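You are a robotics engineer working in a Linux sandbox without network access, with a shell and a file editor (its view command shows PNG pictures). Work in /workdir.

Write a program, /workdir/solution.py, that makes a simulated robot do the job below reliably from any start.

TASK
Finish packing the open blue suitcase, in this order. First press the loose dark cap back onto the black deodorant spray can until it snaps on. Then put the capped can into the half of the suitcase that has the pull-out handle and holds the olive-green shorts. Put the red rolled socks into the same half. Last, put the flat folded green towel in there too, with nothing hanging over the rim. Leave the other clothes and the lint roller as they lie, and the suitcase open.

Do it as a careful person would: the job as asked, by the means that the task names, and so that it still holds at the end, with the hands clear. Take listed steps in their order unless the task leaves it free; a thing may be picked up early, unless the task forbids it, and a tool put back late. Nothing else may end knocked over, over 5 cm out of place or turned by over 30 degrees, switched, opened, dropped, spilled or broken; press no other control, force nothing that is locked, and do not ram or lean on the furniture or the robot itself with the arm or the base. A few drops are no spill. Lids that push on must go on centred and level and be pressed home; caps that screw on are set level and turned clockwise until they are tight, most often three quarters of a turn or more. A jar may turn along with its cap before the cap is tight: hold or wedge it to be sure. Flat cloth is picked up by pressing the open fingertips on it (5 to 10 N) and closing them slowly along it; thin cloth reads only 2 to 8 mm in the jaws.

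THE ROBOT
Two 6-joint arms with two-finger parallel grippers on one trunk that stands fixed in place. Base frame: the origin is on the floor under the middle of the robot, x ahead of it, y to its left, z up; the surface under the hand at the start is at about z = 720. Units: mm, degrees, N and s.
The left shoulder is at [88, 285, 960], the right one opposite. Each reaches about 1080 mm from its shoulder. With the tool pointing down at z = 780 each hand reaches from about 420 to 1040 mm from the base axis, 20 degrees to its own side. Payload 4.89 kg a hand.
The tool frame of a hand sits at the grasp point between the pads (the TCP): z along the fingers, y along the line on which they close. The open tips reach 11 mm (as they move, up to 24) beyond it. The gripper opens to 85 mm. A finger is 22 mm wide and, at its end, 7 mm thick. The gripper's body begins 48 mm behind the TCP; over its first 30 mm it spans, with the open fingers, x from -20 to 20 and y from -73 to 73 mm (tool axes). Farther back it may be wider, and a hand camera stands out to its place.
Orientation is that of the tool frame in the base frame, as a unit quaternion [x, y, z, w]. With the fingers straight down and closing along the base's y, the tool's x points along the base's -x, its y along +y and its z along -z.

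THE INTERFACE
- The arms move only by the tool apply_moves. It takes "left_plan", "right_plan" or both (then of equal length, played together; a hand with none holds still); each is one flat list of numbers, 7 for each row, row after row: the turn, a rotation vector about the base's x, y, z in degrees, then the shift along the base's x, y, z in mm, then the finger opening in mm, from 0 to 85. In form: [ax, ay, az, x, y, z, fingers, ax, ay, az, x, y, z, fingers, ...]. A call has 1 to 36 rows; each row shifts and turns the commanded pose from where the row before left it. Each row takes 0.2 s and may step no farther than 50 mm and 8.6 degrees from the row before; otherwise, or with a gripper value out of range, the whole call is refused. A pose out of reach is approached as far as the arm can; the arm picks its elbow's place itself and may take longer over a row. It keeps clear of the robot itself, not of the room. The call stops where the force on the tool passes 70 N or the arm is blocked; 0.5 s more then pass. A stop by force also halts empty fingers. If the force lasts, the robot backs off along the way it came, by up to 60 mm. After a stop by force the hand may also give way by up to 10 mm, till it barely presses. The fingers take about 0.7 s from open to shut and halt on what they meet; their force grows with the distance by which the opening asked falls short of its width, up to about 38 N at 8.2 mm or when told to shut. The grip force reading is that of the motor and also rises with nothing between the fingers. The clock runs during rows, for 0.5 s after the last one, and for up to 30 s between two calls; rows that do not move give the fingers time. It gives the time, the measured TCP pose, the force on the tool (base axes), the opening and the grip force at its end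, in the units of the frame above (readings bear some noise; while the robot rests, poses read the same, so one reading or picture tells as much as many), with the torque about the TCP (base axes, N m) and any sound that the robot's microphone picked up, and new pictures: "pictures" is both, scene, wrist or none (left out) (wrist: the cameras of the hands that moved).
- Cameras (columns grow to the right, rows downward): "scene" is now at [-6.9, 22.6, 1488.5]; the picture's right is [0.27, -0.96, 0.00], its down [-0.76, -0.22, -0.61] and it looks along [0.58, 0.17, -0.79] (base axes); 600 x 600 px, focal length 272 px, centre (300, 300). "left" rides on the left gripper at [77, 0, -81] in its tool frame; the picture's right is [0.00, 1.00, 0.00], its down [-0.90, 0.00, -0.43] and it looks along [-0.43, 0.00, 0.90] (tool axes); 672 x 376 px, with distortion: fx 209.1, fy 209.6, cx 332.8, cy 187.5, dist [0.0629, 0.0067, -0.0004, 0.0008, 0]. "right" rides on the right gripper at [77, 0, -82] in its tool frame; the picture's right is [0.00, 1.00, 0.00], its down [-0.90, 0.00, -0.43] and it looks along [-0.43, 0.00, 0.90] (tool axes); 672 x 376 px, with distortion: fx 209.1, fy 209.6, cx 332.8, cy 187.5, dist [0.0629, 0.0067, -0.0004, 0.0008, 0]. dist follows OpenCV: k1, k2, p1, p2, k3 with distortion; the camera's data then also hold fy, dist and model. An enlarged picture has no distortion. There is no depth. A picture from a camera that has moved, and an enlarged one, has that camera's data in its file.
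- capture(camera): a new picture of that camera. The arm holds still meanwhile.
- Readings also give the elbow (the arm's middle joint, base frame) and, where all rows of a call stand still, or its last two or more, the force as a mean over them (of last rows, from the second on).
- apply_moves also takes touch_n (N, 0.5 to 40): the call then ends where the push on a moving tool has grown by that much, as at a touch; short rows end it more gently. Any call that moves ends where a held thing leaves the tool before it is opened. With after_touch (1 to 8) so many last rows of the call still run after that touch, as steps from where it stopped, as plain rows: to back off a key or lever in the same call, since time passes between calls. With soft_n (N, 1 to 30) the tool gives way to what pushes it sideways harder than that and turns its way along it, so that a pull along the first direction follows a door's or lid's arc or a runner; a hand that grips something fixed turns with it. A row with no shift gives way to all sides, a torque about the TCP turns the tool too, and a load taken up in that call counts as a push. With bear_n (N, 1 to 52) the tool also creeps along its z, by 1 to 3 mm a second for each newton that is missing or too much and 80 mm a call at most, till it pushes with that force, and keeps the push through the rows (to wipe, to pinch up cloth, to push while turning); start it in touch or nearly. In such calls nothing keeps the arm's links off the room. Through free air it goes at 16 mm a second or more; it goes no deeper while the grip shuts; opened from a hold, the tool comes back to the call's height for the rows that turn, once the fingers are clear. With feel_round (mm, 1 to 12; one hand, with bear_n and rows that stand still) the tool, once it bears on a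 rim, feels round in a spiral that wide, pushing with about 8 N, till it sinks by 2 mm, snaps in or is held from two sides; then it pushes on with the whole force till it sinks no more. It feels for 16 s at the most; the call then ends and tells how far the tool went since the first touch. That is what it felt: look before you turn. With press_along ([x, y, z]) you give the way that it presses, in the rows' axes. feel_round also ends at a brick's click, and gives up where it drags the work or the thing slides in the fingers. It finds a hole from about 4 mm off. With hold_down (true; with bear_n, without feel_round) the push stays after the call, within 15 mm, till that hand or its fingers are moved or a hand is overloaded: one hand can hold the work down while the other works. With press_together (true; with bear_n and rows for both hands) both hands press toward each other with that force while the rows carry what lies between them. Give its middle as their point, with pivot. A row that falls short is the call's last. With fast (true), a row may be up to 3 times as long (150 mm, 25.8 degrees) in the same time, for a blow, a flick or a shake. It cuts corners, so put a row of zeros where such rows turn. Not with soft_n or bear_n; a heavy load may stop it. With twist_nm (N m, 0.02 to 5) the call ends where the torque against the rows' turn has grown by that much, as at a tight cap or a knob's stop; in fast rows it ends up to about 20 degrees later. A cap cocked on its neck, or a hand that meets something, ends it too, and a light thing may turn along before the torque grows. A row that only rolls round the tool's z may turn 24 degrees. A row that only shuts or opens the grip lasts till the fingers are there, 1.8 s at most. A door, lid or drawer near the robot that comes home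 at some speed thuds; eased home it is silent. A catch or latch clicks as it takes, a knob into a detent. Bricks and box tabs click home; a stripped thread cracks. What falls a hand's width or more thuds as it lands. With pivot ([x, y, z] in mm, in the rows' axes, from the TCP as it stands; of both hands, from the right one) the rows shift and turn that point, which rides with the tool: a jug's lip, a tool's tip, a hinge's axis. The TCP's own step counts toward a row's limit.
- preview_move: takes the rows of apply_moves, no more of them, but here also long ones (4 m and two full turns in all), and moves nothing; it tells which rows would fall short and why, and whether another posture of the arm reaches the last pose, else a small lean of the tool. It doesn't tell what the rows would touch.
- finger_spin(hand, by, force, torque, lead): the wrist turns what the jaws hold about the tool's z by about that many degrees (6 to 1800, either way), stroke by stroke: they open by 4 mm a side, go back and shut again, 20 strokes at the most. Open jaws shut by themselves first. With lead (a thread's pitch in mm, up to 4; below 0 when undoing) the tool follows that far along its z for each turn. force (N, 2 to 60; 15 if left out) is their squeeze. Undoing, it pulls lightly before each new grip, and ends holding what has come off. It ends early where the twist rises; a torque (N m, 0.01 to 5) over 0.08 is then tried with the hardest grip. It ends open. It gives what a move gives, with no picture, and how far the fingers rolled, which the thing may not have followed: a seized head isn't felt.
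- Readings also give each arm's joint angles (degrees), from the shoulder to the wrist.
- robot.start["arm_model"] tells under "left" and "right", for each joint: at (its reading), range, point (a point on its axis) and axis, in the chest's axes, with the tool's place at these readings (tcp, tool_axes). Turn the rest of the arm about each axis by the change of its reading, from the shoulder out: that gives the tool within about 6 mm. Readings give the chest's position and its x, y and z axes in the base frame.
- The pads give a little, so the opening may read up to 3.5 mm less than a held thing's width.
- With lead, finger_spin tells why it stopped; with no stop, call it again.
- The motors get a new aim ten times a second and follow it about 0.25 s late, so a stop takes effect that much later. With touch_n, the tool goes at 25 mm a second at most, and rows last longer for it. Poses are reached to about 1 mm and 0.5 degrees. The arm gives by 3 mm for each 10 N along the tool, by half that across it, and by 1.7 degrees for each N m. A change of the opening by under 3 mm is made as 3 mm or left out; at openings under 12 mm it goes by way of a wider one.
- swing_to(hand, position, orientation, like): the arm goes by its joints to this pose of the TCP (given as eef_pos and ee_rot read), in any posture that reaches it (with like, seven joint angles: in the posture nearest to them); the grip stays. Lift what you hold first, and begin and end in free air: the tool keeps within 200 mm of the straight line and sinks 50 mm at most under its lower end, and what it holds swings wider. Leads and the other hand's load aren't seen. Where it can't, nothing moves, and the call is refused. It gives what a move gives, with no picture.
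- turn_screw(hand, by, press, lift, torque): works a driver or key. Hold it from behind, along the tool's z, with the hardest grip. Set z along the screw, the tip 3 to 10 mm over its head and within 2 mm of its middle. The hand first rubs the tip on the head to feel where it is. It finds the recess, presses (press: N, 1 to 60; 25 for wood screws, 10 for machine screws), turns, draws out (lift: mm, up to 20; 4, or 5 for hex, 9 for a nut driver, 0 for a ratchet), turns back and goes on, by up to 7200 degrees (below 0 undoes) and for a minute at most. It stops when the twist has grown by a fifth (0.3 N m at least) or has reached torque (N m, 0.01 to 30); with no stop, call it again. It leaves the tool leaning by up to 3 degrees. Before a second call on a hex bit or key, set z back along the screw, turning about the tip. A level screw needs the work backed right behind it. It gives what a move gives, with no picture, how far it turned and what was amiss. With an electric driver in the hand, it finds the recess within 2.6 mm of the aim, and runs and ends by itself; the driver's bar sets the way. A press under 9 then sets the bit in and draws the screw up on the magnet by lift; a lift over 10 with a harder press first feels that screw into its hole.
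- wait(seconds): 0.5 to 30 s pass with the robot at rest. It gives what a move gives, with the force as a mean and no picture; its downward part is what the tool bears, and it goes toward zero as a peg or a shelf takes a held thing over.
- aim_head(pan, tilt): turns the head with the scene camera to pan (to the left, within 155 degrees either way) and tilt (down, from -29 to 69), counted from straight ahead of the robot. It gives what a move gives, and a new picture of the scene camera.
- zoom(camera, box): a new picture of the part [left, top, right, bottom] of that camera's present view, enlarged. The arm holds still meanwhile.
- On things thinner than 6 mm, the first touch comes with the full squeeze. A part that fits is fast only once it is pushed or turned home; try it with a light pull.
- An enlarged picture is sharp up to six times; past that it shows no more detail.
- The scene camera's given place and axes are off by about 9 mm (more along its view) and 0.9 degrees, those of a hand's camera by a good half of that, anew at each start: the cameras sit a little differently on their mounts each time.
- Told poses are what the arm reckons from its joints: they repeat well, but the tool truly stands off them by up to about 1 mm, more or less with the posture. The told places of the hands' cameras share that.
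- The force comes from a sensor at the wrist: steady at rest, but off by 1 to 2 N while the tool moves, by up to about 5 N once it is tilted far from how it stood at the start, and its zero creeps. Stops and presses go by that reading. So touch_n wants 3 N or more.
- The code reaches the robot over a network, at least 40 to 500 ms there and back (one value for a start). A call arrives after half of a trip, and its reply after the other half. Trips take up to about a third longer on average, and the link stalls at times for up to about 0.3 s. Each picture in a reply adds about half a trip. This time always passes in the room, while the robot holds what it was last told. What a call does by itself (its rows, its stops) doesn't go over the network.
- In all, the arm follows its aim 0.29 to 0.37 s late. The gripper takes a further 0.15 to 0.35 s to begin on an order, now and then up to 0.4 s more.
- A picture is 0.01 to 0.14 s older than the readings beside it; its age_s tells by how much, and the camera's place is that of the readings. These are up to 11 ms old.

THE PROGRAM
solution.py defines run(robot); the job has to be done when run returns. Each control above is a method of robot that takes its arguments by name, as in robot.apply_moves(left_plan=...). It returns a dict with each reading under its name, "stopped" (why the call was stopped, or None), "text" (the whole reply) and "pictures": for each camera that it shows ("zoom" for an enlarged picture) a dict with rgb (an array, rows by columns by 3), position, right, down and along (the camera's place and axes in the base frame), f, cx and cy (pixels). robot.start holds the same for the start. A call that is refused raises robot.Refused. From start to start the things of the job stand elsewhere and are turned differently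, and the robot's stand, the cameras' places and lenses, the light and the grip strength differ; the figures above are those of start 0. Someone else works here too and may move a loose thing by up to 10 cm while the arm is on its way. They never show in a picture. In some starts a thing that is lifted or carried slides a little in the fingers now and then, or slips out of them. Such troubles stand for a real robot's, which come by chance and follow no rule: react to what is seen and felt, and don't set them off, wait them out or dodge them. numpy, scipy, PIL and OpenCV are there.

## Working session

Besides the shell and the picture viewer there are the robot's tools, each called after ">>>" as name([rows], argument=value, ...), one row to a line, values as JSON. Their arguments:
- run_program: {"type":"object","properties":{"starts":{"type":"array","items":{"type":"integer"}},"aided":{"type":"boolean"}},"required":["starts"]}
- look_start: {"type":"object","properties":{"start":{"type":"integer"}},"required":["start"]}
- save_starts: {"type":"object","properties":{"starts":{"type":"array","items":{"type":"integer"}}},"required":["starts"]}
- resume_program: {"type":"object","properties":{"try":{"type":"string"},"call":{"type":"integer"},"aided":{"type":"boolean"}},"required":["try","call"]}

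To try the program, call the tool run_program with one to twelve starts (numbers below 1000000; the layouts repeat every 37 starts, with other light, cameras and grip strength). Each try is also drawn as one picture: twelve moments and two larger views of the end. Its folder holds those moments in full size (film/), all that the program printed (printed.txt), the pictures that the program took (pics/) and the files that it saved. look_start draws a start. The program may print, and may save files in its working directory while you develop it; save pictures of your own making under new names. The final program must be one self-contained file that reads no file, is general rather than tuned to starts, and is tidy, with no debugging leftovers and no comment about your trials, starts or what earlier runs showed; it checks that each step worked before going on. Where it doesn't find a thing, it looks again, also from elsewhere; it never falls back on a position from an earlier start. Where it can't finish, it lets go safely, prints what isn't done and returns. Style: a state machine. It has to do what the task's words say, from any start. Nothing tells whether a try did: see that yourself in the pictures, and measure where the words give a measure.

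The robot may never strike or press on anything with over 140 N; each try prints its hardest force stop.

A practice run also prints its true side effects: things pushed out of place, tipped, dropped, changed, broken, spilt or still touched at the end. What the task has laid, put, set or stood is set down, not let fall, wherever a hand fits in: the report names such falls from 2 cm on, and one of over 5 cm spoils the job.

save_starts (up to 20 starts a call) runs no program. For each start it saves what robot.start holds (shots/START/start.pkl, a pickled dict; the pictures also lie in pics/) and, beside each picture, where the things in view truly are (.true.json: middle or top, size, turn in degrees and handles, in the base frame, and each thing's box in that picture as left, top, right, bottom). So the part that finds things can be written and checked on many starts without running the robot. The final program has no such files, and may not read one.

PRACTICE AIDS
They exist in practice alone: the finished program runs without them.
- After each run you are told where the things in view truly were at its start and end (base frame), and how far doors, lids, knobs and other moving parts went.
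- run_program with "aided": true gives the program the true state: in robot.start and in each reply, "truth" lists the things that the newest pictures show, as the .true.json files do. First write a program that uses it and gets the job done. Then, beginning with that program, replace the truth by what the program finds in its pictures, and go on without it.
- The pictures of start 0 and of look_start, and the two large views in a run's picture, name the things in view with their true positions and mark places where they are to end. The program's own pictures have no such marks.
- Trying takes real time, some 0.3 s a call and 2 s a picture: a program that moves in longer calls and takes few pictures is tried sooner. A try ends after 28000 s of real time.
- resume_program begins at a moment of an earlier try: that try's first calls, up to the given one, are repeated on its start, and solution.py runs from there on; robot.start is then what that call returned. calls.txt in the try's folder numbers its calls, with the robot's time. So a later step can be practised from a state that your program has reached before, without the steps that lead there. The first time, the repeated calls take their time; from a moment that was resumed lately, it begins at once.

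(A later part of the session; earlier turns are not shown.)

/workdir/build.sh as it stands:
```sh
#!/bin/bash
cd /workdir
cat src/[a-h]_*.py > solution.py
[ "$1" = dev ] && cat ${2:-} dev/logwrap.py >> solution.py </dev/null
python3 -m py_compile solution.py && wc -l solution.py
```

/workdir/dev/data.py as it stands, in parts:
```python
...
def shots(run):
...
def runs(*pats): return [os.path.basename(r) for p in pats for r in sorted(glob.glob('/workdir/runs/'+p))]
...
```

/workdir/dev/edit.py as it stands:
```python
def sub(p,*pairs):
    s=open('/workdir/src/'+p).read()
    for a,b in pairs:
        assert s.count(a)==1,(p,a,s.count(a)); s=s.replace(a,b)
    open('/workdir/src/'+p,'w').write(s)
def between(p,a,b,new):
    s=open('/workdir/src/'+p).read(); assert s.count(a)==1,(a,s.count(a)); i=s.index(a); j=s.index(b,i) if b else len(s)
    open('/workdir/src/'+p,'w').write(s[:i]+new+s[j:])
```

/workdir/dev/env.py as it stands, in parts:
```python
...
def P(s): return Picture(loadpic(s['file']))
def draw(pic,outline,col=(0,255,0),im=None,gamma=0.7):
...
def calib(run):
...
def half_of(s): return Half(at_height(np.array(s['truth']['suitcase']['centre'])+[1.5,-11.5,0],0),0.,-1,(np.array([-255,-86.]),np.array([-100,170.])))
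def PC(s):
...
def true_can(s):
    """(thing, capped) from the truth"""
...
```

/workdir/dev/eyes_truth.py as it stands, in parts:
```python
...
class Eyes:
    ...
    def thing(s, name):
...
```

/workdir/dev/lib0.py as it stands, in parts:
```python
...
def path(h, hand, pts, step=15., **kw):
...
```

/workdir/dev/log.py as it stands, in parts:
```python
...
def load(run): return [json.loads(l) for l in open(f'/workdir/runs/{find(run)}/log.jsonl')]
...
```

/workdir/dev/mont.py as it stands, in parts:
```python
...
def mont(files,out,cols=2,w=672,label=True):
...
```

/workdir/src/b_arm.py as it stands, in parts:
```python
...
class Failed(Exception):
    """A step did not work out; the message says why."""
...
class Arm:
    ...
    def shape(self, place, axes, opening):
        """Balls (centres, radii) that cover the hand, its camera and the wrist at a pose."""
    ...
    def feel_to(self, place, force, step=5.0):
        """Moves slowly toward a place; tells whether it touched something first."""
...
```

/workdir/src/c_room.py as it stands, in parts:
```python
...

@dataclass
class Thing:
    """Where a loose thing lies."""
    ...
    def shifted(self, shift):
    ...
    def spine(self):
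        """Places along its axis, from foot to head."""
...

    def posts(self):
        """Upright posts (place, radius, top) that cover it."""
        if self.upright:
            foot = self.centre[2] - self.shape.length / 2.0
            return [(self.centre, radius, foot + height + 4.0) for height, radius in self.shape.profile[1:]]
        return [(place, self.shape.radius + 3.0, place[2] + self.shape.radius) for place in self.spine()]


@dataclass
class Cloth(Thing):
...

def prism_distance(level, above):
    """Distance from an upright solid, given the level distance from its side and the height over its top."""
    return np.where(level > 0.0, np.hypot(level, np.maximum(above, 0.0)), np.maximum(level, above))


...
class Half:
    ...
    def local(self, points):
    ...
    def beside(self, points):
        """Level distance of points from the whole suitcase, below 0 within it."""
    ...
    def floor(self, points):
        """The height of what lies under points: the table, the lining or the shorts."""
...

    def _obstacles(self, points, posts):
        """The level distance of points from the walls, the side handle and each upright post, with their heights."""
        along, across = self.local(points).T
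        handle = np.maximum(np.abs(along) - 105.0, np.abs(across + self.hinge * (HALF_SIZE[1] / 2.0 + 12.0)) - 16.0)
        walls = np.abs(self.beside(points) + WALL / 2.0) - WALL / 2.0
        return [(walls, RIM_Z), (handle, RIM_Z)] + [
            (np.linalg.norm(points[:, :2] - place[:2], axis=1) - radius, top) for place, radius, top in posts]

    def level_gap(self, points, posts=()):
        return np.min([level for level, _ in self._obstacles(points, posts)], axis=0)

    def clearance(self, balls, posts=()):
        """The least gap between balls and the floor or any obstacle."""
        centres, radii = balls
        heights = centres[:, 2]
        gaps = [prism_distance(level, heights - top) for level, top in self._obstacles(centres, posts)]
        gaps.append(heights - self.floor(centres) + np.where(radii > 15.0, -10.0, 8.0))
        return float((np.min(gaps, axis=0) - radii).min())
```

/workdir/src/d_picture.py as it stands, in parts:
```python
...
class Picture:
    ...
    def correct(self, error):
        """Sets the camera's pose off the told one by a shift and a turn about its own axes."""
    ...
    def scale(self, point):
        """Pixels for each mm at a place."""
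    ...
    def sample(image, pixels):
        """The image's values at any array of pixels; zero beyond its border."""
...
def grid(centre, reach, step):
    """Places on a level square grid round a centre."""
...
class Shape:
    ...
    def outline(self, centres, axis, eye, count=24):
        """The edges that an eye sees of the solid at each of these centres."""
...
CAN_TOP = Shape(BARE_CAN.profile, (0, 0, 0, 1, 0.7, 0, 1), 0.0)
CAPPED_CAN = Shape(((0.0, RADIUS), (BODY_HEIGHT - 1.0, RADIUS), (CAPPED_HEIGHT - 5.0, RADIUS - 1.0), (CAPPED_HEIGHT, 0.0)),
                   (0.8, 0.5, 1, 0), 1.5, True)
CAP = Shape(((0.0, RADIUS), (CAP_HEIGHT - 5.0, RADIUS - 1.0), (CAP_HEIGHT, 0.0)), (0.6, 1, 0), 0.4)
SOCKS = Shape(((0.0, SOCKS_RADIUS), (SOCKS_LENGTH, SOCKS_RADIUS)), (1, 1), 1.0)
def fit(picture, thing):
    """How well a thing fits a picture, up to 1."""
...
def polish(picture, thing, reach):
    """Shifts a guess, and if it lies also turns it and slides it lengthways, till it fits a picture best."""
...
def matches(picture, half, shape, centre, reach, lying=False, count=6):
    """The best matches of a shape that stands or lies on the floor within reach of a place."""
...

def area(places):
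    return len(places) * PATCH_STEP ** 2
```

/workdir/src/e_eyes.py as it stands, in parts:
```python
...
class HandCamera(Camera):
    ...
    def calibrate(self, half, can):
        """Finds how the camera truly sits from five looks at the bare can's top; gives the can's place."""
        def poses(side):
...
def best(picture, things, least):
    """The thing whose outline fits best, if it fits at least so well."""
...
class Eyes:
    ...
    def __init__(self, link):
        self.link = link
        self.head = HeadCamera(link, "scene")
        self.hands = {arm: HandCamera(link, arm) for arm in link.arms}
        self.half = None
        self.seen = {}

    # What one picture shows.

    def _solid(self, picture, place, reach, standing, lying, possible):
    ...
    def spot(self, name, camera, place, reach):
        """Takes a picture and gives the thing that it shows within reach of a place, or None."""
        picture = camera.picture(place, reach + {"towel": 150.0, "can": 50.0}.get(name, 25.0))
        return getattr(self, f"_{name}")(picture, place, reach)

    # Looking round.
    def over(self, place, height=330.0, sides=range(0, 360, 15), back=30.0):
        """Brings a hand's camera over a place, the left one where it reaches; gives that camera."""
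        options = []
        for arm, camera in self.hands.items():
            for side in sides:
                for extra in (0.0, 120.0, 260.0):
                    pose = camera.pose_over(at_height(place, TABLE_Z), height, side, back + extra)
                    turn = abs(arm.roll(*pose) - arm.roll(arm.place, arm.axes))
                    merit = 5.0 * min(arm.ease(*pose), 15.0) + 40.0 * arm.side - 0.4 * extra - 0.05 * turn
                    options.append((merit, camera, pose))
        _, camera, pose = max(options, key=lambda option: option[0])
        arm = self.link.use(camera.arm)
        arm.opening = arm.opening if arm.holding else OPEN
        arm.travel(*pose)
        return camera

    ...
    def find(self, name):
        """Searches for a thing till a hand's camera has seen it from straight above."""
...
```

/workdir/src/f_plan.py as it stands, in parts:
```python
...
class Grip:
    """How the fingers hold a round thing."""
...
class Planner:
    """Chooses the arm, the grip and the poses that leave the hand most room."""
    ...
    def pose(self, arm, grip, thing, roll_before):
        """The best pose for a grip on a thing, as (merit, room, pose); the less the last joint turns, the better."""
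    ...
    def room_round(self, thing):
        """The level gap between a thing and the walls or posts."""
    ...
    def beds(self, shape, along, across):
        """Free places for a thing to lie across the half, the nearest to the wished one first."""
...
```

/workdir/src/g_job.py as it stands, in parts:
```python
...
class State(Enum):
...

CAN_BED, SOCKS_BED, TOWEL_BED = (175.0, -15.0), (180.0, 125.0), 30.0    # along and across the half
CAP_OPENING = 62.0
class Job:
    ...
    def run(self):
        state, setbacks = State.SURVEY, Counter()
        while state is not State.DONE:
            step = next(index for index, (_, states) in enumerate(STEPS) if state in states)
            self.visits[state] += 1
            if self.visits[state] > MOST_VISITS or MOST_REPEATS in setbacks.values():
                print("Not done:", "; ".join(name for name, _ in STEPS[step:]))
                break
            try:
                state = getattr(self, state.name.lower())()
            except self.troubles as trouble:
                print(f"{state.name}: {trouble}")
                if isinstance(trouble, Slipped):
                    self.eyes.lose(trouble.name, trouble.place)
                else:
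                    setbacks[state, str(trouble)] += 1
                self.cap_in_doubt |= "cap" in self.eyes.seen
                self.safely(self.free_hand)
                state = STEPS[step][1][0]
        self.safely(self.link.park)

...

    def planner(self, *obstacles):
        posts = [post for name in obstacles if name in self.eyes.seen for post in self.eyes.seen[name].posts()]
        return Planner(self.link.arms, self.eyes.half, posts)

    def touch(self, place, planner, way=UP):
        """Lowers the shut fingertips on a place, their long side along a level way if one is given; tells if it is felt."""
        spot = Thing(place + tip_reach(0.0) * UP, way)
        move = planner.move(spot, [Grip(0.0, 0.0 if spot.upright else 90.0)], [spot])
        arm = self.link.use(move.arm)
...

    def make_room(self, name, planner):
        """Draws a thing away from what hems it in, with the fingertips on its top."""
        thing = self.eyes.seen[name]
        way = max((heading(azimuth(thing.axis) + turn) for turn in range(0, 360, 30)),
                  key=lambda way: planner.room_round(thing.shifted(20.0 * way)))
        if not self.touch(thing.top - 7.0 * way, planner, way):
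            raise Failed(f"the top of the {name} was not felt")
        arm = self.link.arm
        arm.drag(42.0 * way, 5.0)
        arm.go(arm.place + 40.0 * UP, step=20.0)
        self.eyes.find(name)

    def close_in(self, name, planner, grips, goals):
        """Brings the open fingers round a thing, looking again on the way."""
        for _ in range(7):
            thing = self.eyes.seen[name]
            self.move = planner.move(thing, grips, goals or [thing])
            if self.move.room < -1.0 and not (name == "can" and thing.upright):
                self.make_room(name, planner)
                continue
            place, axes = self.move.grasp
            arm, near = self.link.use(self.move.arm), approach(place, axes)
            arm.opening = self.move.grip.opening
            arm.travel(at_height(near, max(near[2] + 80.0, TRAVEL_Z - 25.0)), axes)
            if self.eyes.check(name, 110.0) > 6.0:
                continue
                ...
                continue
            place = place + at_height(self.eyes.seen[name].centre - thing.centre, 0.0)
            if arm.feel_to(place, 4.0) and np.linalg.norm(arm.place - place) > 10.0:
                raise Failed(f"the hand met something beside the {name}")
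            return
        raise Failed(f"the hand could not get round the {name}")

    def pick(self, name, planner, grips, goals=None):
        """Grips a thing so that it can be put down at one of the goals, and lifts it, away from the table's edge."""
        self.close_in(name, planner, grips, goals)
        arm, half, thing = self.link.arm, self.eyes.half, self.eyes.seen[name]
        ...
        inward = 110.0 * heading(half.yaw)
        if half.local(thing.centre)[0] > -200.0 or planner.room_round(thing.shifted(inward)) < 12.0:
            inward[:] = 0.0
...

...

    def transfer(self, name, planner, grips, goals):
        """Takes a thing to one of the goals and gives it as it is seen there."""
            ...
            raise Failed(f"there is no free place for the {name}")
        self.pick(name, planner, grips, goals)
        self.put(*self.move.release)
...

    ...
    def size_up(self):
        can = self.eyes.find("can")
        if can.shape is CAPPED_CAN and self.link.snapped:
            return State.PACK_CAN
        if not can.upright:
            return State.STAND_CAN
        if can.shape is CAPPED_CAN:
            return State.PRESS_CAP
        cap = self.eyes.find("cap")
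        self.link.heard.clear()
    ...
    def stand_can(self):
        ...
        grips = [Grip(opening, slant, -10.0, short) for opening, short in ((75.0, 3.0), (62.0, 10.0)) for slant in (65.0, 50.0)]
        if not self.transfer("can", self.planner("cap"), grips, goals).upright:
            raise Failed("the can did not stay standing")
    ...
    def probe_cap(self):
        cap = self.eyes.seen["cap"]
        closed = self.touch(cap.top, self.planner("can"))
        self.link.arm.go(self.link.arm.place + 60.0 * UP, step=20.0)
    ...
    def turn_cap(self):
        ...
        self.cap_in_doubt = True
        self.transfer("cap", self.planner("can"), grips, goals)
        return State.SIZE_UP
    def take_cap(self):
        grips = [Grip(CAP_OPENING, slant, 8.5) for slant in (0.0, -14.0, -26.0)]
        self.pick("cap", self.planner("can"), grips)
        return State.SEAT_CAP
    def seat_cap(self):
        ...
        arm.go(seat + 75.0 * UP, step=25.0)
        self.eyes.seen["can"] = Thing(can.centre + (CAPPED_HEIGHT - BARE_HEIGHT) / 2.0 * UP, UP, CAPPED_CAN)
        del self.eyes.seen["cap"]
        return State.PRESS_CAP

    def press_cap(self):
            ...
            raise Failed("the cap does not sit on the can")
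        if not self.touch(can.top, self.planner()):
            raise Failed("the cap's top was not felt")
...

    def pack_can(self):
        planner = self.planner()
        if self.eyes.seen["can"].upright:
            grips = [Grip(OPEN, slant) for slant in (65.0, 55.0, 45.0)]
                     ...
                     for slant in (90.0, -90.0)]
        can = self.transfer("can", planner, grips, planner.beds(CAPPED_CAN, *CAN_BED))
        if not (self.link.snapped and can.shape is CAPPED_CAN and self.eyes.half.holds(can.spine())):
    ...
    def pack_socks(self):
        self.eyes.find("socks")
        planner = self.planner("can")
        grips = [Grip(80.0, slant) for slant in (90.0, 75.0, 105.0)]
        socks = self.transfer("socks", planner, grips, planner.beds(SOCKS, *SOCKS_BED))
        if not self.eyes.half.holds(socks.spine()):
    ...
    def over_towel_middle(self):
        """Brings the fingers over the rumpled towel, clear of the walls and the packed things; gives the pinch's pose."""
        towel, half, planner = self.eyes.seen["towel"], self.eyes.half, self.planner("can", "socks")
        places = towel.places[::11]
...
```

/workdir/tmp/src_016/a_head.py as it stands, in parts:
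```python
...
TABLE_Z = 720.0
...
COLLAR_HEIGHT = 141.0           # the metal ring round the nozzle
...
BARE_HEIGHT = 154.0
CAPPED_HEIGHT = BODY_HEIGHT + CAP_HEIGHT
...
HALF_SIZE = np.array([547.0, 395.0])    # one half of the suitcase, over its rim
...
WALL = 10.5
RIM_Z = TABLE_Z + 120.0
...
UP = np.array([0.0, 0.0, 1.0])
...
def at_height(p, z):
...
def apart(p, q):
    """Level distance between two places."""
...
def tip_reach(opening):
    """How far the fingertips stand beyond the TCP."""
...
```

```bash
cd /workdir && cat dev/mont.py && cat > tmp/t30.py <<'E'
import sys; sys.path.insert(0,'dev')
from env import *
S=[s for s in shots('205') if s['n'] in (6,10,12,14,23,25,27,29)]
ims=[]
for s in S:
    pic=P(s); c=np.array(s['truth']['can']['centre'],float)
    f=matches(pic,half_of(s),CAN_TOP,c,30.)
    print(s['n'],[round(fit(pic,t),2) for t in f[:3]],(f[0].centre-c).round(1))
    ims.append(cv2.resize(draw(pic,f[0].shape.outline(f[0].centre,UP,pic.position,16)),(300,300)))
cv2.imwrite('tmp/m.png',np.vstack([np.hstack(ims[:4]),np.hstack(ims[4:8])]))
E
python3 tmp/t30.py
```

```text
import sys,cv2,numpy as np
def mont(files,out,cols=2,w=672,label=True):
    ims=[]
    for f in files:
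        im=cv2.imread(f) if isinstance(f,str) else f
        im=cv2.resize(im,(w,int(im.shape[0]*w/im.shape[1])),interpolation=cv2.INTER_AREA if im.shape[1]>w else cv2.INTER_CUBIC)
        if label and isinstance(f,str): cv2.putText(im,f.split('/')[-1],(4,14),0,0.45,(0,255,255),1)
        ims.append(im)
    rows=[]
    for k in range(0,len(ims),cols):
        r=ims[k:k+cols]; hh=max(i.shape[0] for i in r)
        r=[np.pad(i,((0,hh-i.shape[0]),(0,0),(0,0))) for i in r]
        r=np.hstack(r); rows.append(np.pad(r,((0,0),(0,cols*w-r.shape[1]),(0,0))))
    cv2.imwrite(out,np.vstack(rows))
if __name__=='__main__':
    mont(sys.argv[3:],'/workdir/tmp/m.png',int(sys.argv[1]),int(sys.argv[2]))
6 [0.7, 0.27, 0.17] [-2.7 -4.3  0. ]
10 [0.66, 0.29, 0.16] [-3.  -1.3  0. ]
12 [0.69, 0.36, 0.23] [3.3 1.2 0. ]
14 [0.45, 0.19, 0.11] [-4.3 -9.4  0. ]
23 [0.58, 0.47, 0.31] [-4.7  0.   0. ]
25 [0.55, 0.24, 0.22] [ 2.2 -1.2  0. ]
27 [0.56, 0.19, 0.17] [-7.1 -6.4  0. ]
29 [0.65, 0.2, 0.19] [4.6 1.8 0. ]
```

View /workdir/tmp/m.png

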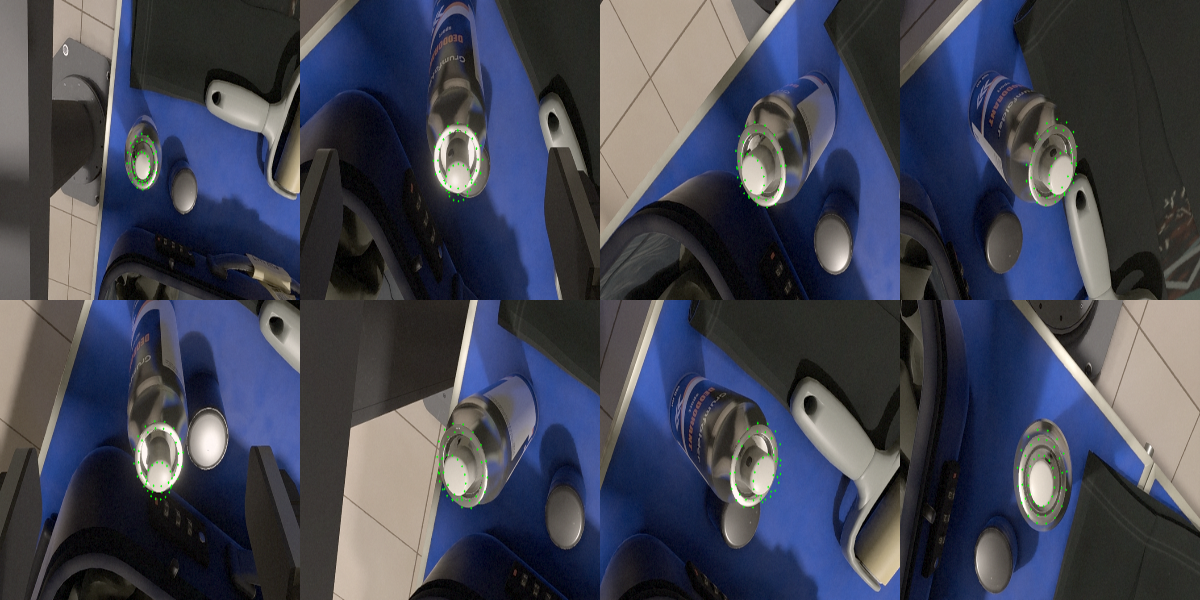

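```bash
cd /workdir && python3 - <<'E'
import sys; sys.path.insert(0,'dev')
from edit import *
between('e_eyes.py','        looks = []\n        for index in range(5):','def best(','''        pictures, tops = [], []
        for index in range(5):
            self.arm.travel(*poses(side)[index], height=TABLE_Z + 205.0)
            pictures.append(self.picture(at_height(can, TABLE_Z + COLLAR_HEIGHT), 55.0 if index else 90.0))
            tops.append(best(pictures[-1], matches(pictures[-1], half, CAN_TOP, can, 30.0 if index else 70.0), 0.3))
            if not tops[-1]:
                raise Failed("the can's top was not seen where the can had stood")
            can = tops[0].centre

        def misfit(guess, pixels):
            top, misses = at_height(guess[6:], TABLE_Z + COLLAR_HEIGHT), []
            for picture, pixel in zip(pictures, pixels):
                picture.correct(guess[:6])
                misses.append((picture.pixels(top) - pixel) / picture.scale(top))
            return np.concatenate([*misses, 0.4 * guess[:6] / (4.0, 4.0, 6.0, 0.5, 0.5, 0.5)])

        for _ in range(2):
            pixels = [picture.pixels(at_height(top.centre, TABLE_Z + COLLAR_HEIGHT)) for picture, top in zip(pictures, tops)]
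            solution = optimize.least_squares(misfit, np.concatenate([np.zeros(6), can[:2]]), args=(pixels,))
            can = at_height(solution.x[6:], can[2])
            tops = [polish(picture, Thing(can, UP, CAN_TOP), 4.0) for picture in pictures]
        if max(apart(top.centre, can) for top in tops) > 2.0 or np.median(list(map(fit, pictures, tops))) < 0.5:
            raise Failed("the looks at the can's top do not agree")
        self.error = solution.x[:6]
        return can


''')
E
cat > tmp/t31.py <<'E'
import sys; sys.path.insert(0,'dev')
from env import *
import log
class A:
    def travel(s,*a,**k): pass
    def ease(s,*a): return 1
class L:
    def use(s,a): return a
for run in runs('019*','016*'):
    S=[s for s in shots(run) if s['state']=='survey' and s['cam']=='left' and s['zoom']]
    try: n=[d['n'] for d in log.load(run) if any(x.startswith('calib') for x in d.get('notes',[]))][0]
    except IndexError: continue
    S=[s for s in S if s['n']<n][-5:]
    cam=HandCamera.__new__(HandCamera); cam.arm=A(); cam.link=L(); cam.mount=(np.zeros(3),np.eye(3)); it=iter(S); pics=[]
    cam.picture=lambda *a: (pics.append(P(next(it))),pics[-1])[1]
    c=np.array(S[0]['truth']['can']['centre'],float)
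    try: r=cam.calibrate(half_of(S[0]),c+[3,-3,0])
    except Failed as e: print(run,e); continue
    T=[polish(p,Thing(r,UP,CAN_TOP),4.) for p in pics]
    print(run,(r-c)[:2].round(1),cam.error.round(1),calib(run).round(1),[round(fit(p,t),2) for p,t in zip(pics,T)],round(max(apart(t.centre,r) for t in T),1))
E
python3 tmp/t31.py
```

```text
019_start104 [-0.3  0.5] [-1.7 -1.6 -7.7  0.1  0.1 -0. ] [-1.3 -1.6 -7.4  0.2 -0.  -0.1] [0.96, 0.63, 0.78, 0.69, 0.93] 0.2
019_start200 [-0.9 -0. ] [ 0.3  4.6  4.7  0.1 -0.3 -0.4] [ 0.4  4.7  4.4  0.  -0.3 -0.3] [0.96, 0.73, 0.62, 0.7, 0.78] 0.3
019_start201 [-1.1 -0.4] [ 1.4 -4.1  7.7  0.6 -0.2  0.3] [ 1.5 -3.3  6.5  0.5 -0.2  0.3] [0.95, 0.66, 0.64, 0.73, 0.91] 0.3
019_start202 [-0.9  0. ] [-5.3  0.5 -0.1  0.1 -0.1  0. ] [-5.4  0.5 -0.   0.1 -0.1  0. ] [0.95, 0.69, 0.74, 0.72, 0.94] 0.5
019_start203 [ 2.3 -0.7] [-4.7 -3.4  5.1  0.1 -0.3  0.9] [-4.2 -3.8  4.5 -0.1 -0.5  0.9] [0.94, 0.65, 0.79, 0.67, 0.92] 0.4
019_start204 [-0.7 -1.1] [ 0.3  4.8 -1.1  0.  -0.3  0.8] [ 0.4  4.4 -0.7 -0.  -0.3  0.8] [0.96, 0.73, 0.68, 0.72, 0.86] 0.4
019_start205 [-1.2  1.1] [  1.6  -0.8 -12.7   0.2   0.3   0.1] [  1.9  -2.6 -11.4  -0.1   0.2   0. ] [0.94, 0.71, 0.75, 0.75, 0.93] 0.3
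019_start206 [ 2.  -1.1] [-1.8 -1.6  6.4  0.2 -0.   0. ] [-1.2 -0.9  5.6  0.2 -0.2 -0.1] [0.92, 0.7, 0.69, 0.72, 0.92] 0.3
016_start100 [ 2.4 -0.5] [ 1.1 -3.2  1.4  0.2  0.1  0.5] [ 1.7 -3.1  1.1  0.2 -0.   0.5] [0.95, 0.72, 0.79, 0.71, 0.91] 0.4
016_start101 [1.2 0.4] [-5.1 -0.9 -3.6  0.1 -0.4 -0.4] [-5.2 -1.  -3.3  0.1 -0.4 -0.4] [0.96, 0.81, 0.76, 0.76, 0.88] 0.1
016_start102 [ 1.  -2.3] [ 0.6  2.3  1.3  0.5 -0.1 -0.5] [ 0.6  2.4  1.2  0.5 -0.1 -0.4] [0.96, 0.78, 0.73, 0.77, 0.87] 0.5
016_start103 [-1.5  0.2] [ 2.2 -2.3 -2.1  0.1  0.   0.2] [ 2.2 -2.4 -2.1  0.1  0.   0.2] [0.93, 0.68, 0.77, 0.75, 0.94] 0.2
016_start104 [-0.4  0.6] [-0.6 -1.4 -7.6  0.1 -0.2 -0.1] [-0.3 -1.5 -7.5  0.2 -0.3 -0.2] [0.96, 0.63, 0.77, 0.71, 0.94] 0.2
016_start105 [ 1.4 -0.9] [-1.7 -3.5  6.6 -0.1  0.3  0.4] [-0.7 -3.4  5.8 -0.2 -0.   0.3] [0.95, 0.71, 0.77, 0.65, 0.93] 0.5
016_start106 [ 1.1 -0.9] [ 1.8  0.6  7.5  0.4 -0.1  0.2] [ 2.1  1.1  6.4  0.4 -0.2  0.1] [0.96, 0.73, 0.62, 0.77, 0.94] 0.5
016_start107 [ 1.6 -1. ] [ 2.  -2.2 -3.7  0.1  0.1 -0.4] [ 1.9 -2.4 -3.4  0.1  0.1 -0.4] [0.94, 0.69, 0.8, 0.75, 0.91] 0.3
016_start108 [-0.3 -1.3] [ 0.5  0.5  7.6 -0.1  0.3 -0.2] [ 0.3  0.6  6.7 -0.2  0.4 -0.1] [0.95, 0.75, 0.7, 0.77, 0.88] 0.2
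016_start13 [-0.8 -2. ] [  2.8  -3.3 -11.8   0.4   0.    0.2] [  2.2  -2.7 -11.4   0.5   0.1   0.2] [0.95, 0.77, 0.63, 0.72, 0.82] 0.2
```

```bash
cd /workdir && python3 dev/log.py 018_start5 52 80 can | cut -c1-220; python3 - <<'E'
import sys; sys.path.insert(0,'dev')
from env import *
S=[s for s in shots('018_start5') if s['n']>56][:6]
print([s['n'] for s in S])
mont([s['file'] for s in S],'tmp/m.png',3,440)
E
```

```text
52 92.9 pack_can  [248.8,88.6,804.3] Fz 0.8 w 47.7  can[250,89,797]t0
53 94.6 pack_can  [296.0,88.3,912.0] Fz -2.7 w 47.7  can[297,89,905]t0
54 98.8 pack_can  [296.0,88.2,912.0] Fz -1.1 w 33.2  heard: thud can[385,116,744]t90
     > ! Slipped the can slipped out of the fingers
55 100.1 pack_can  [296.0,88.2,912.0] Fz -1.2 w 48.1  can[385,116,744]t90
56 101.3 pack_can  [296.1,88.5,955.1] Fz -0.9 w 48.1  can[385,116,744]t90
57 104.5 size_up  [340.4,77.2,967.1] Fz 0.7 w 85.1  can[385,116,744]t90
58 zoom left can[385,116,744]t90
     > best 0.36 0.31 ; best 0.78 0.78 ; spot can left capped [391.5, 114.2, 744.0] 1 err [6.5, -1.8, 0.0]
59 107.6 size_up  [438.3,116.0,967.5] Fz 0.3 w 85.1  can[385,116,744]t90
60 zoom left can[385,116,744]t90
     > best 0.34 0.31 ; best 0.71 0.71 ; spot can left capped [391.7, 114.4, 744.0] 2 err [6.7, -1.6, 0.0] ; plan left o75.0 sl90.0 room 13 z [0.0, 0.0, -1.0] goal [668.0, -197.0, 770.0]
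61 114.8 pack_can  [392.3,113.0,930.3] Fz 0.5 w 75.2  can[385,116,744]t90
62 zoom left can[385,116,744]t90
     > best 0.79 ; check can 3.6 capped [395.1, 115.8, 744.0] 2 err [10.1, -0.2, 0.0]
63 119.4 pack_can touch=4.0 [392.4,114.4,842.0] Fz 0.6 w 75.2  can[385,116,744]t90
64 zoom left can[385,116,744]t90
     > best 0.81 ; check can 3.3 capped [391.7, 115.8, 744.0] 2 err [6.7, -0.2, 0.0]
65 124.3 pack_can touch=4.0 [392.5,116.7,758.3] Fz 2.7 w 75.2 stopped in row 20 (left h can[385,116,744]t90
     > ! Failed the hand met something beside the can
66 126.7 pack_can  [391.6,116.9,954.8] Fz 0.0 w 75.2  can[385,116,744]t90
67 128.5 size_up  [346.2,114.2,967.0] Fz 0.8 w 85.1  can[385,116,744]t90
68 zoom left can[385,116,744]t90
     > best 0.36 0.30 ; best 0.81 0.81 ; spot can left capped [391.9, 116.0, 744.0] 2 err [6.9, 0.0, 0.0] ; plan left o75.0 sl90.0 room 15 z [0.0, 0.0, -1.0] goal [668.0, -197.0, 770.0]
69 131.9 pack_can  [392.2,116.4,930.0] Fz 0.3 w 75.2  can[385,116,744]t90
70 zoom left can[385,116,744]t90
     > best 0.80 ; check can 0.4 capped [392.2, 116.3, 744.0] 2 err [7.2, 0.3, 0.0]
71 136.5 pack_can touch=4.0 [391.9,116.0,841.9] Fz 0.5 w 75.2  can[385,116,744]t90
72 zoom left can[385,116,744]t90
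     > best 0.81 ; check can 2.0 capped [393.9, 115.2, 744.0] 2 err [8.9, -0.8, 0.0]
73 141.4 pack_can touch=4.0 [394.0,116.3,758.6] Fz 1.8 w 75.2 stopped in row 20 (left h can[385,116,744]t90
     > ! Failed the hand met something beside the can
74 143.8 pack_can  [392.8,116.8,954.4] Fz 0.1 w 75.2  can[385,116,744]t90
75 144.9 size_up  [348.4,114.0,967.5] Fz 0.0 w 85.1  can[385,116,744]t90
76 zoom left can[385,116,744]t90
     > best 0.36 0.32 ; best 0.80 0.80 ; spot can left capped [391.8, 116.1, 744.0] 2 err [6.8, 0.1, 0.0] ; plan left o75.0 sl90.0 room 15 z [0.0, 0.0, -1.0] goal [668.0, -197.0, 770.0]
77 148.5 pack_can  [391.5,115.6,930.3] Fz 0.4 w 75.2  can[385,116,744]t90
78 zoom left can[385,116,744]t90
     > best 0.80 ; check can 0.9 capped [392.4, 116.6, 744.0] 2 err [7.4, 0.6, 0.0]
79 153.1 pack_can touch=4.0 [391.7,115.3,841.9] Fz 0.3 w 75.2  can[385,116,744]t90
80 zoom left can[385,116,744]t90
[58, 60, 62, 64, 68, 70]
```

View /workdir/tmp/m.png

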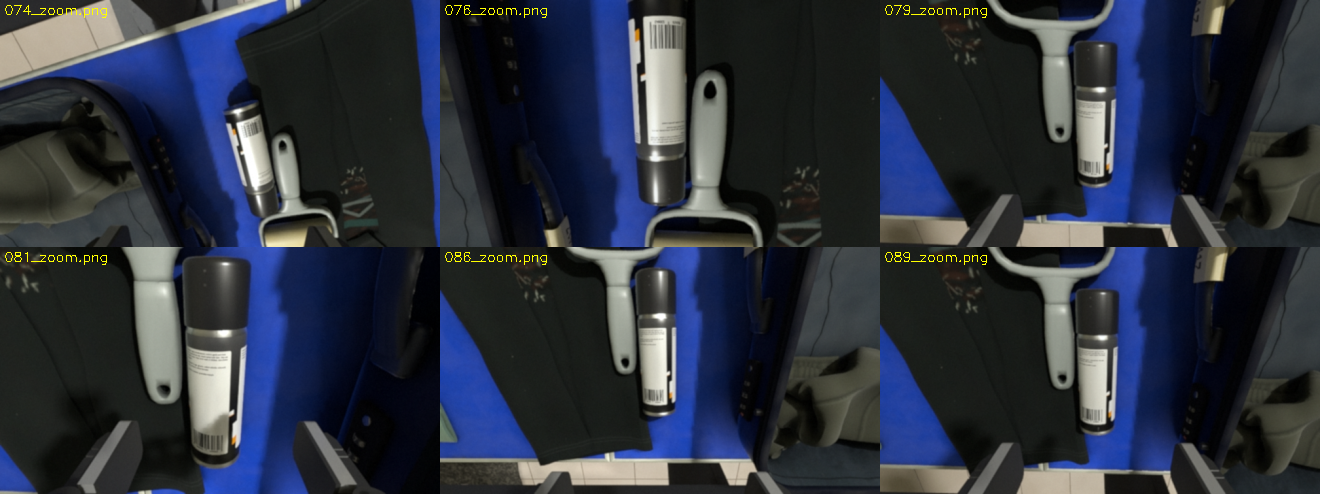

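```bash
cd /workdir && python3 - <<'E'
import sys; sys.path.insert(0,'dev')
from env import *
mont([shots(r)[-1]['file'] for r in runs('019*')],'tmp/m.png',3,480)
E
```

```text
(no output)
```

View /workdir/tmp/m.png

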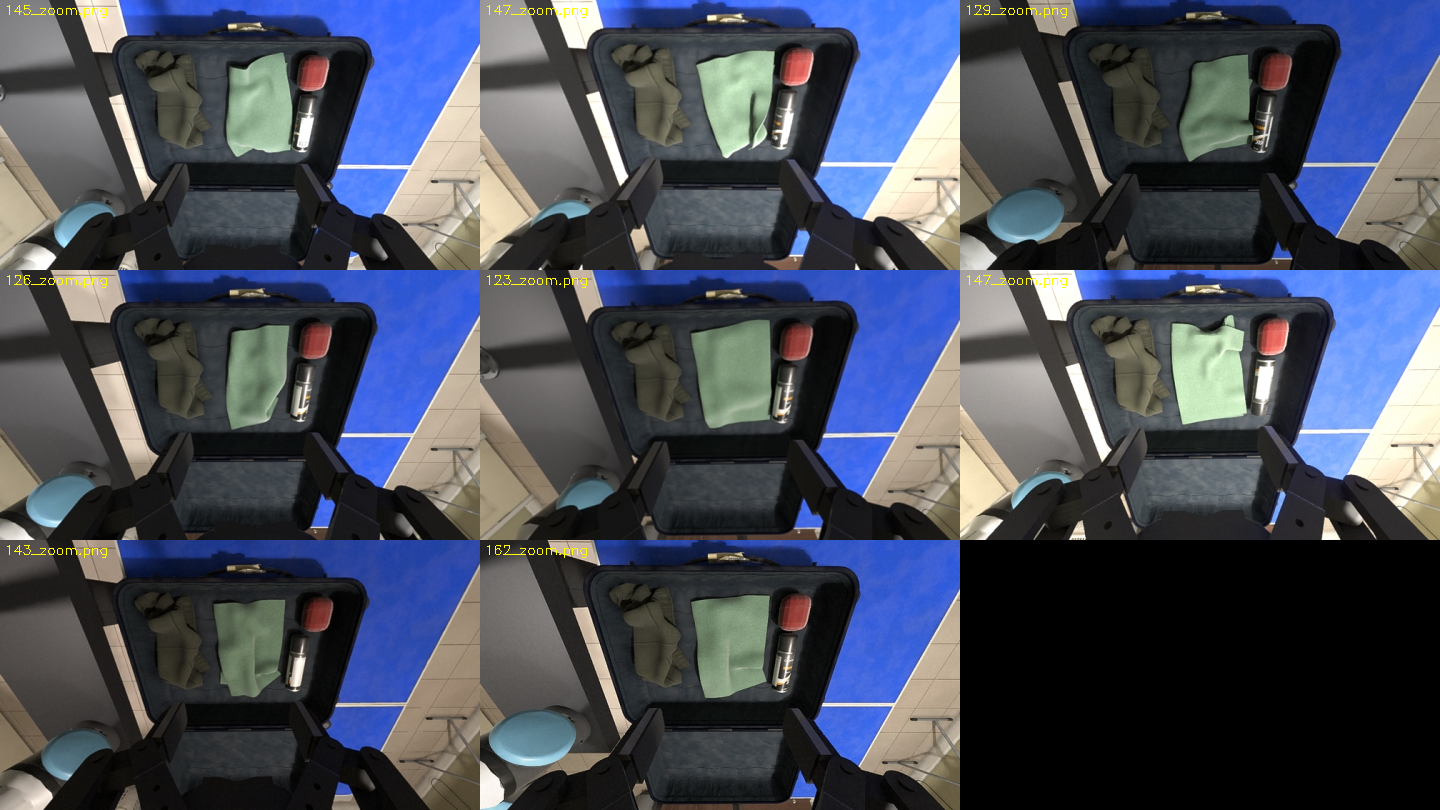

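```bash
cd /workdir && python3 - <<'E'
import sys; sys.path.insert(0,'dev')
from edit import *
between('c_room.py','    def posts(self):','@dataclass\nclass Cloth','''    def posts(self):
        """Upright posts (x, y, radius, top) that cover it."""
        if self.upright:
            foot = self.centre[2] - self.shape.length / 2.0
            return [(*self.centre[:2], radius, foot + height + 4.0) for height, radius in self.shape.profile[1:]]
        return [(x, y, self.shape.radius + 3.0, z + self.shape.radius) for x, y, z in self.spine()]


''')
between('c_room.py','def prism_distance','@dataclass\nclass Half','')
between('c_room.py','    def _obstacles(self',None,'''    def _obstacles(self, points, posts):
        """The level distance of each point from the walls, the side handle and each upright post; and their tops."""
        along, across = self.local(points).T
        handle = np.maximum(np.abs(along) - 105.0, np.abs(across + self.hinge * (HALF_SIZE[1] / 2.0 + 12.0)) - 16.0)
        walls = np.abs(self.beside(points) + WALL / 2.0) - WALL / 2.0
        posts = np.reshape(posts, (-1, 4))
        to_posts = np.linalg.norm(points[:, None, :2] - posts[:, :2], axis=2) - posts[:, 2]
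        return np.column_stack([walls, handle, to_posts]), np.array([RIM_Z, RIM_Z, *posts[:, 3]])

    def level_gap(self, points, posts):
        return self._obstacles(points, posts)[0].min(axis=1)

    def clearance(self, balls, posts):
        """The least gap between balls and the floor or any obstacle."""
        centres, radii = balls
        level, tops = self._obstacles(centres, posts)
        above = centres[:, 2:] - tops
        gaps = np.where(level > 0.0, np.hypot(level, np.maximum(above, 0.0)), np.maximum(level, above)).min(axis=1)
        over_floor = centres[:, 2] - self.floor(centres) + np.where(radii > 15.0, -10.0, 8.0)
        return float((np.minimum(gaps, over_floor) - radii).min())
''')
sub('d_picture.py',('def area(places):','''def clutter(picture, half, thing):
    """Posts on whatever is pale close round a thing that lies on the table."""
    places = grid(at_height(thing.centre, TABLE_Z + 20.0), 120.0, 3.0)
    pale = picture.sample(picture.smooth, picture.pixels(places)).min(axis=-1) > 0.4 * np.percentile(picture.smooth, 99.5)
    gaps = np.linalg.norm((places[..., None, :] - thing.spine())[..., :2], axis=-1).min(axis=-1) - thing.shape.radius
    pale = ndimage.binary_opening(pale & (gaps > 5.0) & (gaps < 50.0) & (half.beside(places) > 20.0), iterations=2)
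    return [(x, y, 3.0, TABLE_Z + 28.0) for x, y, _ in places[::2, ::2][pale[::2, ::2]]]


def area(places):'''),
('(0.6, 1, 0), 0.4)','(0.6, 1, 0), 0.4)'))
sub('e_eyes.py',('''        self.seen = {}

    # What''','''        self.seen = {}
        self.clutter = []               # round the thing that was spotted last

    # What'''),
('''        return getattr(self, f"_{name}")(picture, place, reach)
''','''        thing = getattr(self, f"_{name}")(picture, place, reach)
        lies = thing and name in ("can", "cap") and not thing.upright
        self.clutter = clutter(picture, self.half, thing) if lies else []
        return thing
'''),
('''                    options.append((merit, camera, pose))
''','''                    inland = self.half.local(pose[0])[0] if arm.holding else 0.0
                    options.append((merit + 0.2 * inland, camera, pose))
'''))
sub('g_job.py',('CAN_BED, SOCKS_BED, TOWEL_BED = (175.0, -15.0)','CAN_BED, SOCKS_BED, TOWEL_BED = (175.0, -28.0)'))
E
cat > tmp/t32.py <<'E'
import sys; sys.path.insert(0,'dev')
from env import *
ims=[]
for run in runs('018*','016_start13','019_start206'):
  last=None
  for s in shots(run):
    if s['cam']=='left' and s['zoom'] and s['state']=='size_up' and s['truth']['can']['tilt']>60 and half_of(s).beside(np.array(s['truth']['can']['centre']))>0:
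        t=true_can(s) if 'cap' in s['truth'] else None
        pic=PC(s); h=half_of(s)
        t=best(pic,matches(pic,h,CAPPED_CAN,np.array(s['truth']['can']['centre'],float),20.,True),0.4)
        if t is None or (last is not None and apart(last,t.centre)<5): continue
        last=t.centre
        posts=clutter(pic,h,t); im=draw(pic,t.shape.outline(t.centre,t.axis,pic.position,16))
        if posts: im=draw(pic,(np.array([[x,y,740] for x,y,_,_ in posts]),0,np.ones(len(posts))),(0,0,255),im)
        ims.append(im); print(run,s['n'],len(posts))
mont(ims[:9],'tmp/m.png',3,480)
E
python3 tmp/t32.py
```

```text
018_start11 60 0
018_start5 58 95
```

View /workdir/tmp/m.png

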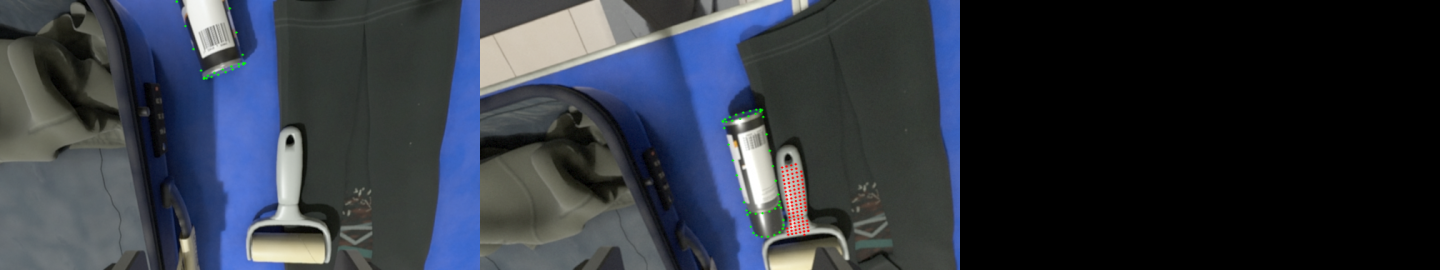

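```bash
cd /workdir && python3 - <<'E'
import sys; sys.path.insert(0,'dev')
from edit import *
sub('g_job.py',
('''                self.cap_in_doubt |= "cap" in self.eyes.seen
''','''                self.cap_in_doubt = state is not State.SURVEY
'''),
('''    def planner(self, *obstacles):
        posts = [post for name in obstacles if name in self.eyes.seen for post in self.eyes.seen[name].posts()]
        return Planner(self.link.arms, self.eyes.half, posts)

    def touch(self, place, planner, way=UP):
        """Lowers the shut fingertips on a place, their long side along a level way if one is given; tells if it is felt."""
        spot = Thing(place + tip_reach(0.0) * UP, way)
        move = planner.move(''','''    def planner(self, name):
        """A planner that keeps the hand off all but the named thing."""
        others = [thing for other, thing in self.eyes.seen.items() if other not in (name, "towel")]
        return Planner(self.link.arms, self.eyes.half, sum((thing.posts() for thing in others), self.eyes.clutter))

    def touch(self, name, way=UP):
        """Lowers the shut fingertips on a thing's top, ready to draw it a level way if one is given; tells if it is felt."""
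        spot = Thing(self.eyes.seen[name].top + tip_reach(0.0) * UP - 7.0 * at_height(way, 0.0), way)
        move = self.planner(name).move('''),
('''    def make_room(self, name, planner):''','''    def make_room(self, name):'''),
('''        thing = self.eyes.seen[name]
        way = max(''','''        thing, planner = self.eyes.seen[name], self.planner(name)
        way = max('''),
('self.touch(thing.top - 7.0 * way, planner, way)','self.touch(name, way)'),
('def close_in(self, name, planner, grips, goals):','def close_in(self, name, grips, goals):'),
('self.move = planner.move(thing, grips, goals or [thing])','self.move = self.planner(name).move(thing, grips, goals or [thing])'),
('self.make_room(name, planner)','self.make_room(name)'),
('''            if arm.feel_to(place, 4.0) and np.linalg.norm(arm.place - place) > 10.0:
                raise Failed(f"the hand met something beside the {name}")
            return
''','''            for force in (4.0, 8.0):
                if not arm.feel_to(place, force) or np.linalg.norm(arm.place - place) < 10.0:
                    return
            raise Failed(f"the hand met something beside the {name}")
'''),
('def pick(self, name, planner, grips, goals=None):','def pick(self, name, grips, goals=None):'),
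('self.close_in(name, planner, grips, goals)','self.close_in(name, grips, goals)'),
('or planner.room_round(thing.shifted(inward)) < 12.0','or self.planner(name).room_round(thing.shifted(inward)) < 12.0'),
('def transfer(self, name, planner, grips, goals):','def transfer(self, name, grips, goals):'),
('self.pick(name, planner, grips, goals)','self.pick(name, grips, goals)'),
('''        can = self.eyes.find("can")
        if can.shape is CAPPED_CAN and self.link.snapped:
            return State.PACK_CAN
        if not can.upright:
            return State.STAND_CAN
''','''        can = self.eyes.find("can")
        if can.shape is CAPPED_CAN:
            self.eyes.seen.pop("cap", None)
            if self.link.snapped:
                return State.PACK_CAN
        if not can.upright:
            return State.STAND_CAN
'''),
('self.transfer("can", self.planner("cap"), grips, goals)','self.transfer("can", grips, goals)'),
('self.touch(cap.top, self.planner("can"))','self.touch("cap")'),
('self.transfer("cap", self.planner("can"), grips, goals)','self.transfer("cap", grips, goals)'),
('self.pick("cap", self.planner("can"), grips)','self.pick("cap", grips)'),
('''        self.eyes.seen["can"] = Thing(can.centre + (CAPPED_HEIGHT - BARE_HEIGHT) / 2.0 * UP, UP, CAPPED_CAN)
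        del self.eyes.seen["cap"]
''',''),
('self.touch(can.top, self.planner())','self.touch("can")'),
('''    def pack_can(self):
        planner = self.planner()
''','''    def pack_can(self):
'''),
('self.transfer("can", planner, grips, planner.beds(CAPPED_CAN, *CAN_BED))','self.transfer("can", grips, self.planner("can").beds(CAPPED_CAN, *CAN_BED))'),
('''        planner = self.planner("can")
        grips = [Grip(80.0''','''        grips = [Grip(80.0'''),
('self.transfer("socks", planner, grips, planner.beds(SOCKS, *SOCKS_BED))','self.transfer("socks", grips, self.planner("socks").beds(SOCKS, *SOCKS_BED))'),
('self.planner("can", "socks")','self.planner("towel")'),
)
E
python3 dev/mkinject.py "{5:[('pack_can',0,.6),('take_towel',0,.7)], 7:[('lay_towel',0,.3)], 9:[('lay_towel',0,.6)], 11:[('lay_towel',1,.3)], 3:[('pack_can',0,.9)], 4:[('pack_can',1,.05),('pack_socks',0,.9)]}" && ./build.sh dev tmp/inject.py
```

```text
1455 solution.py
```

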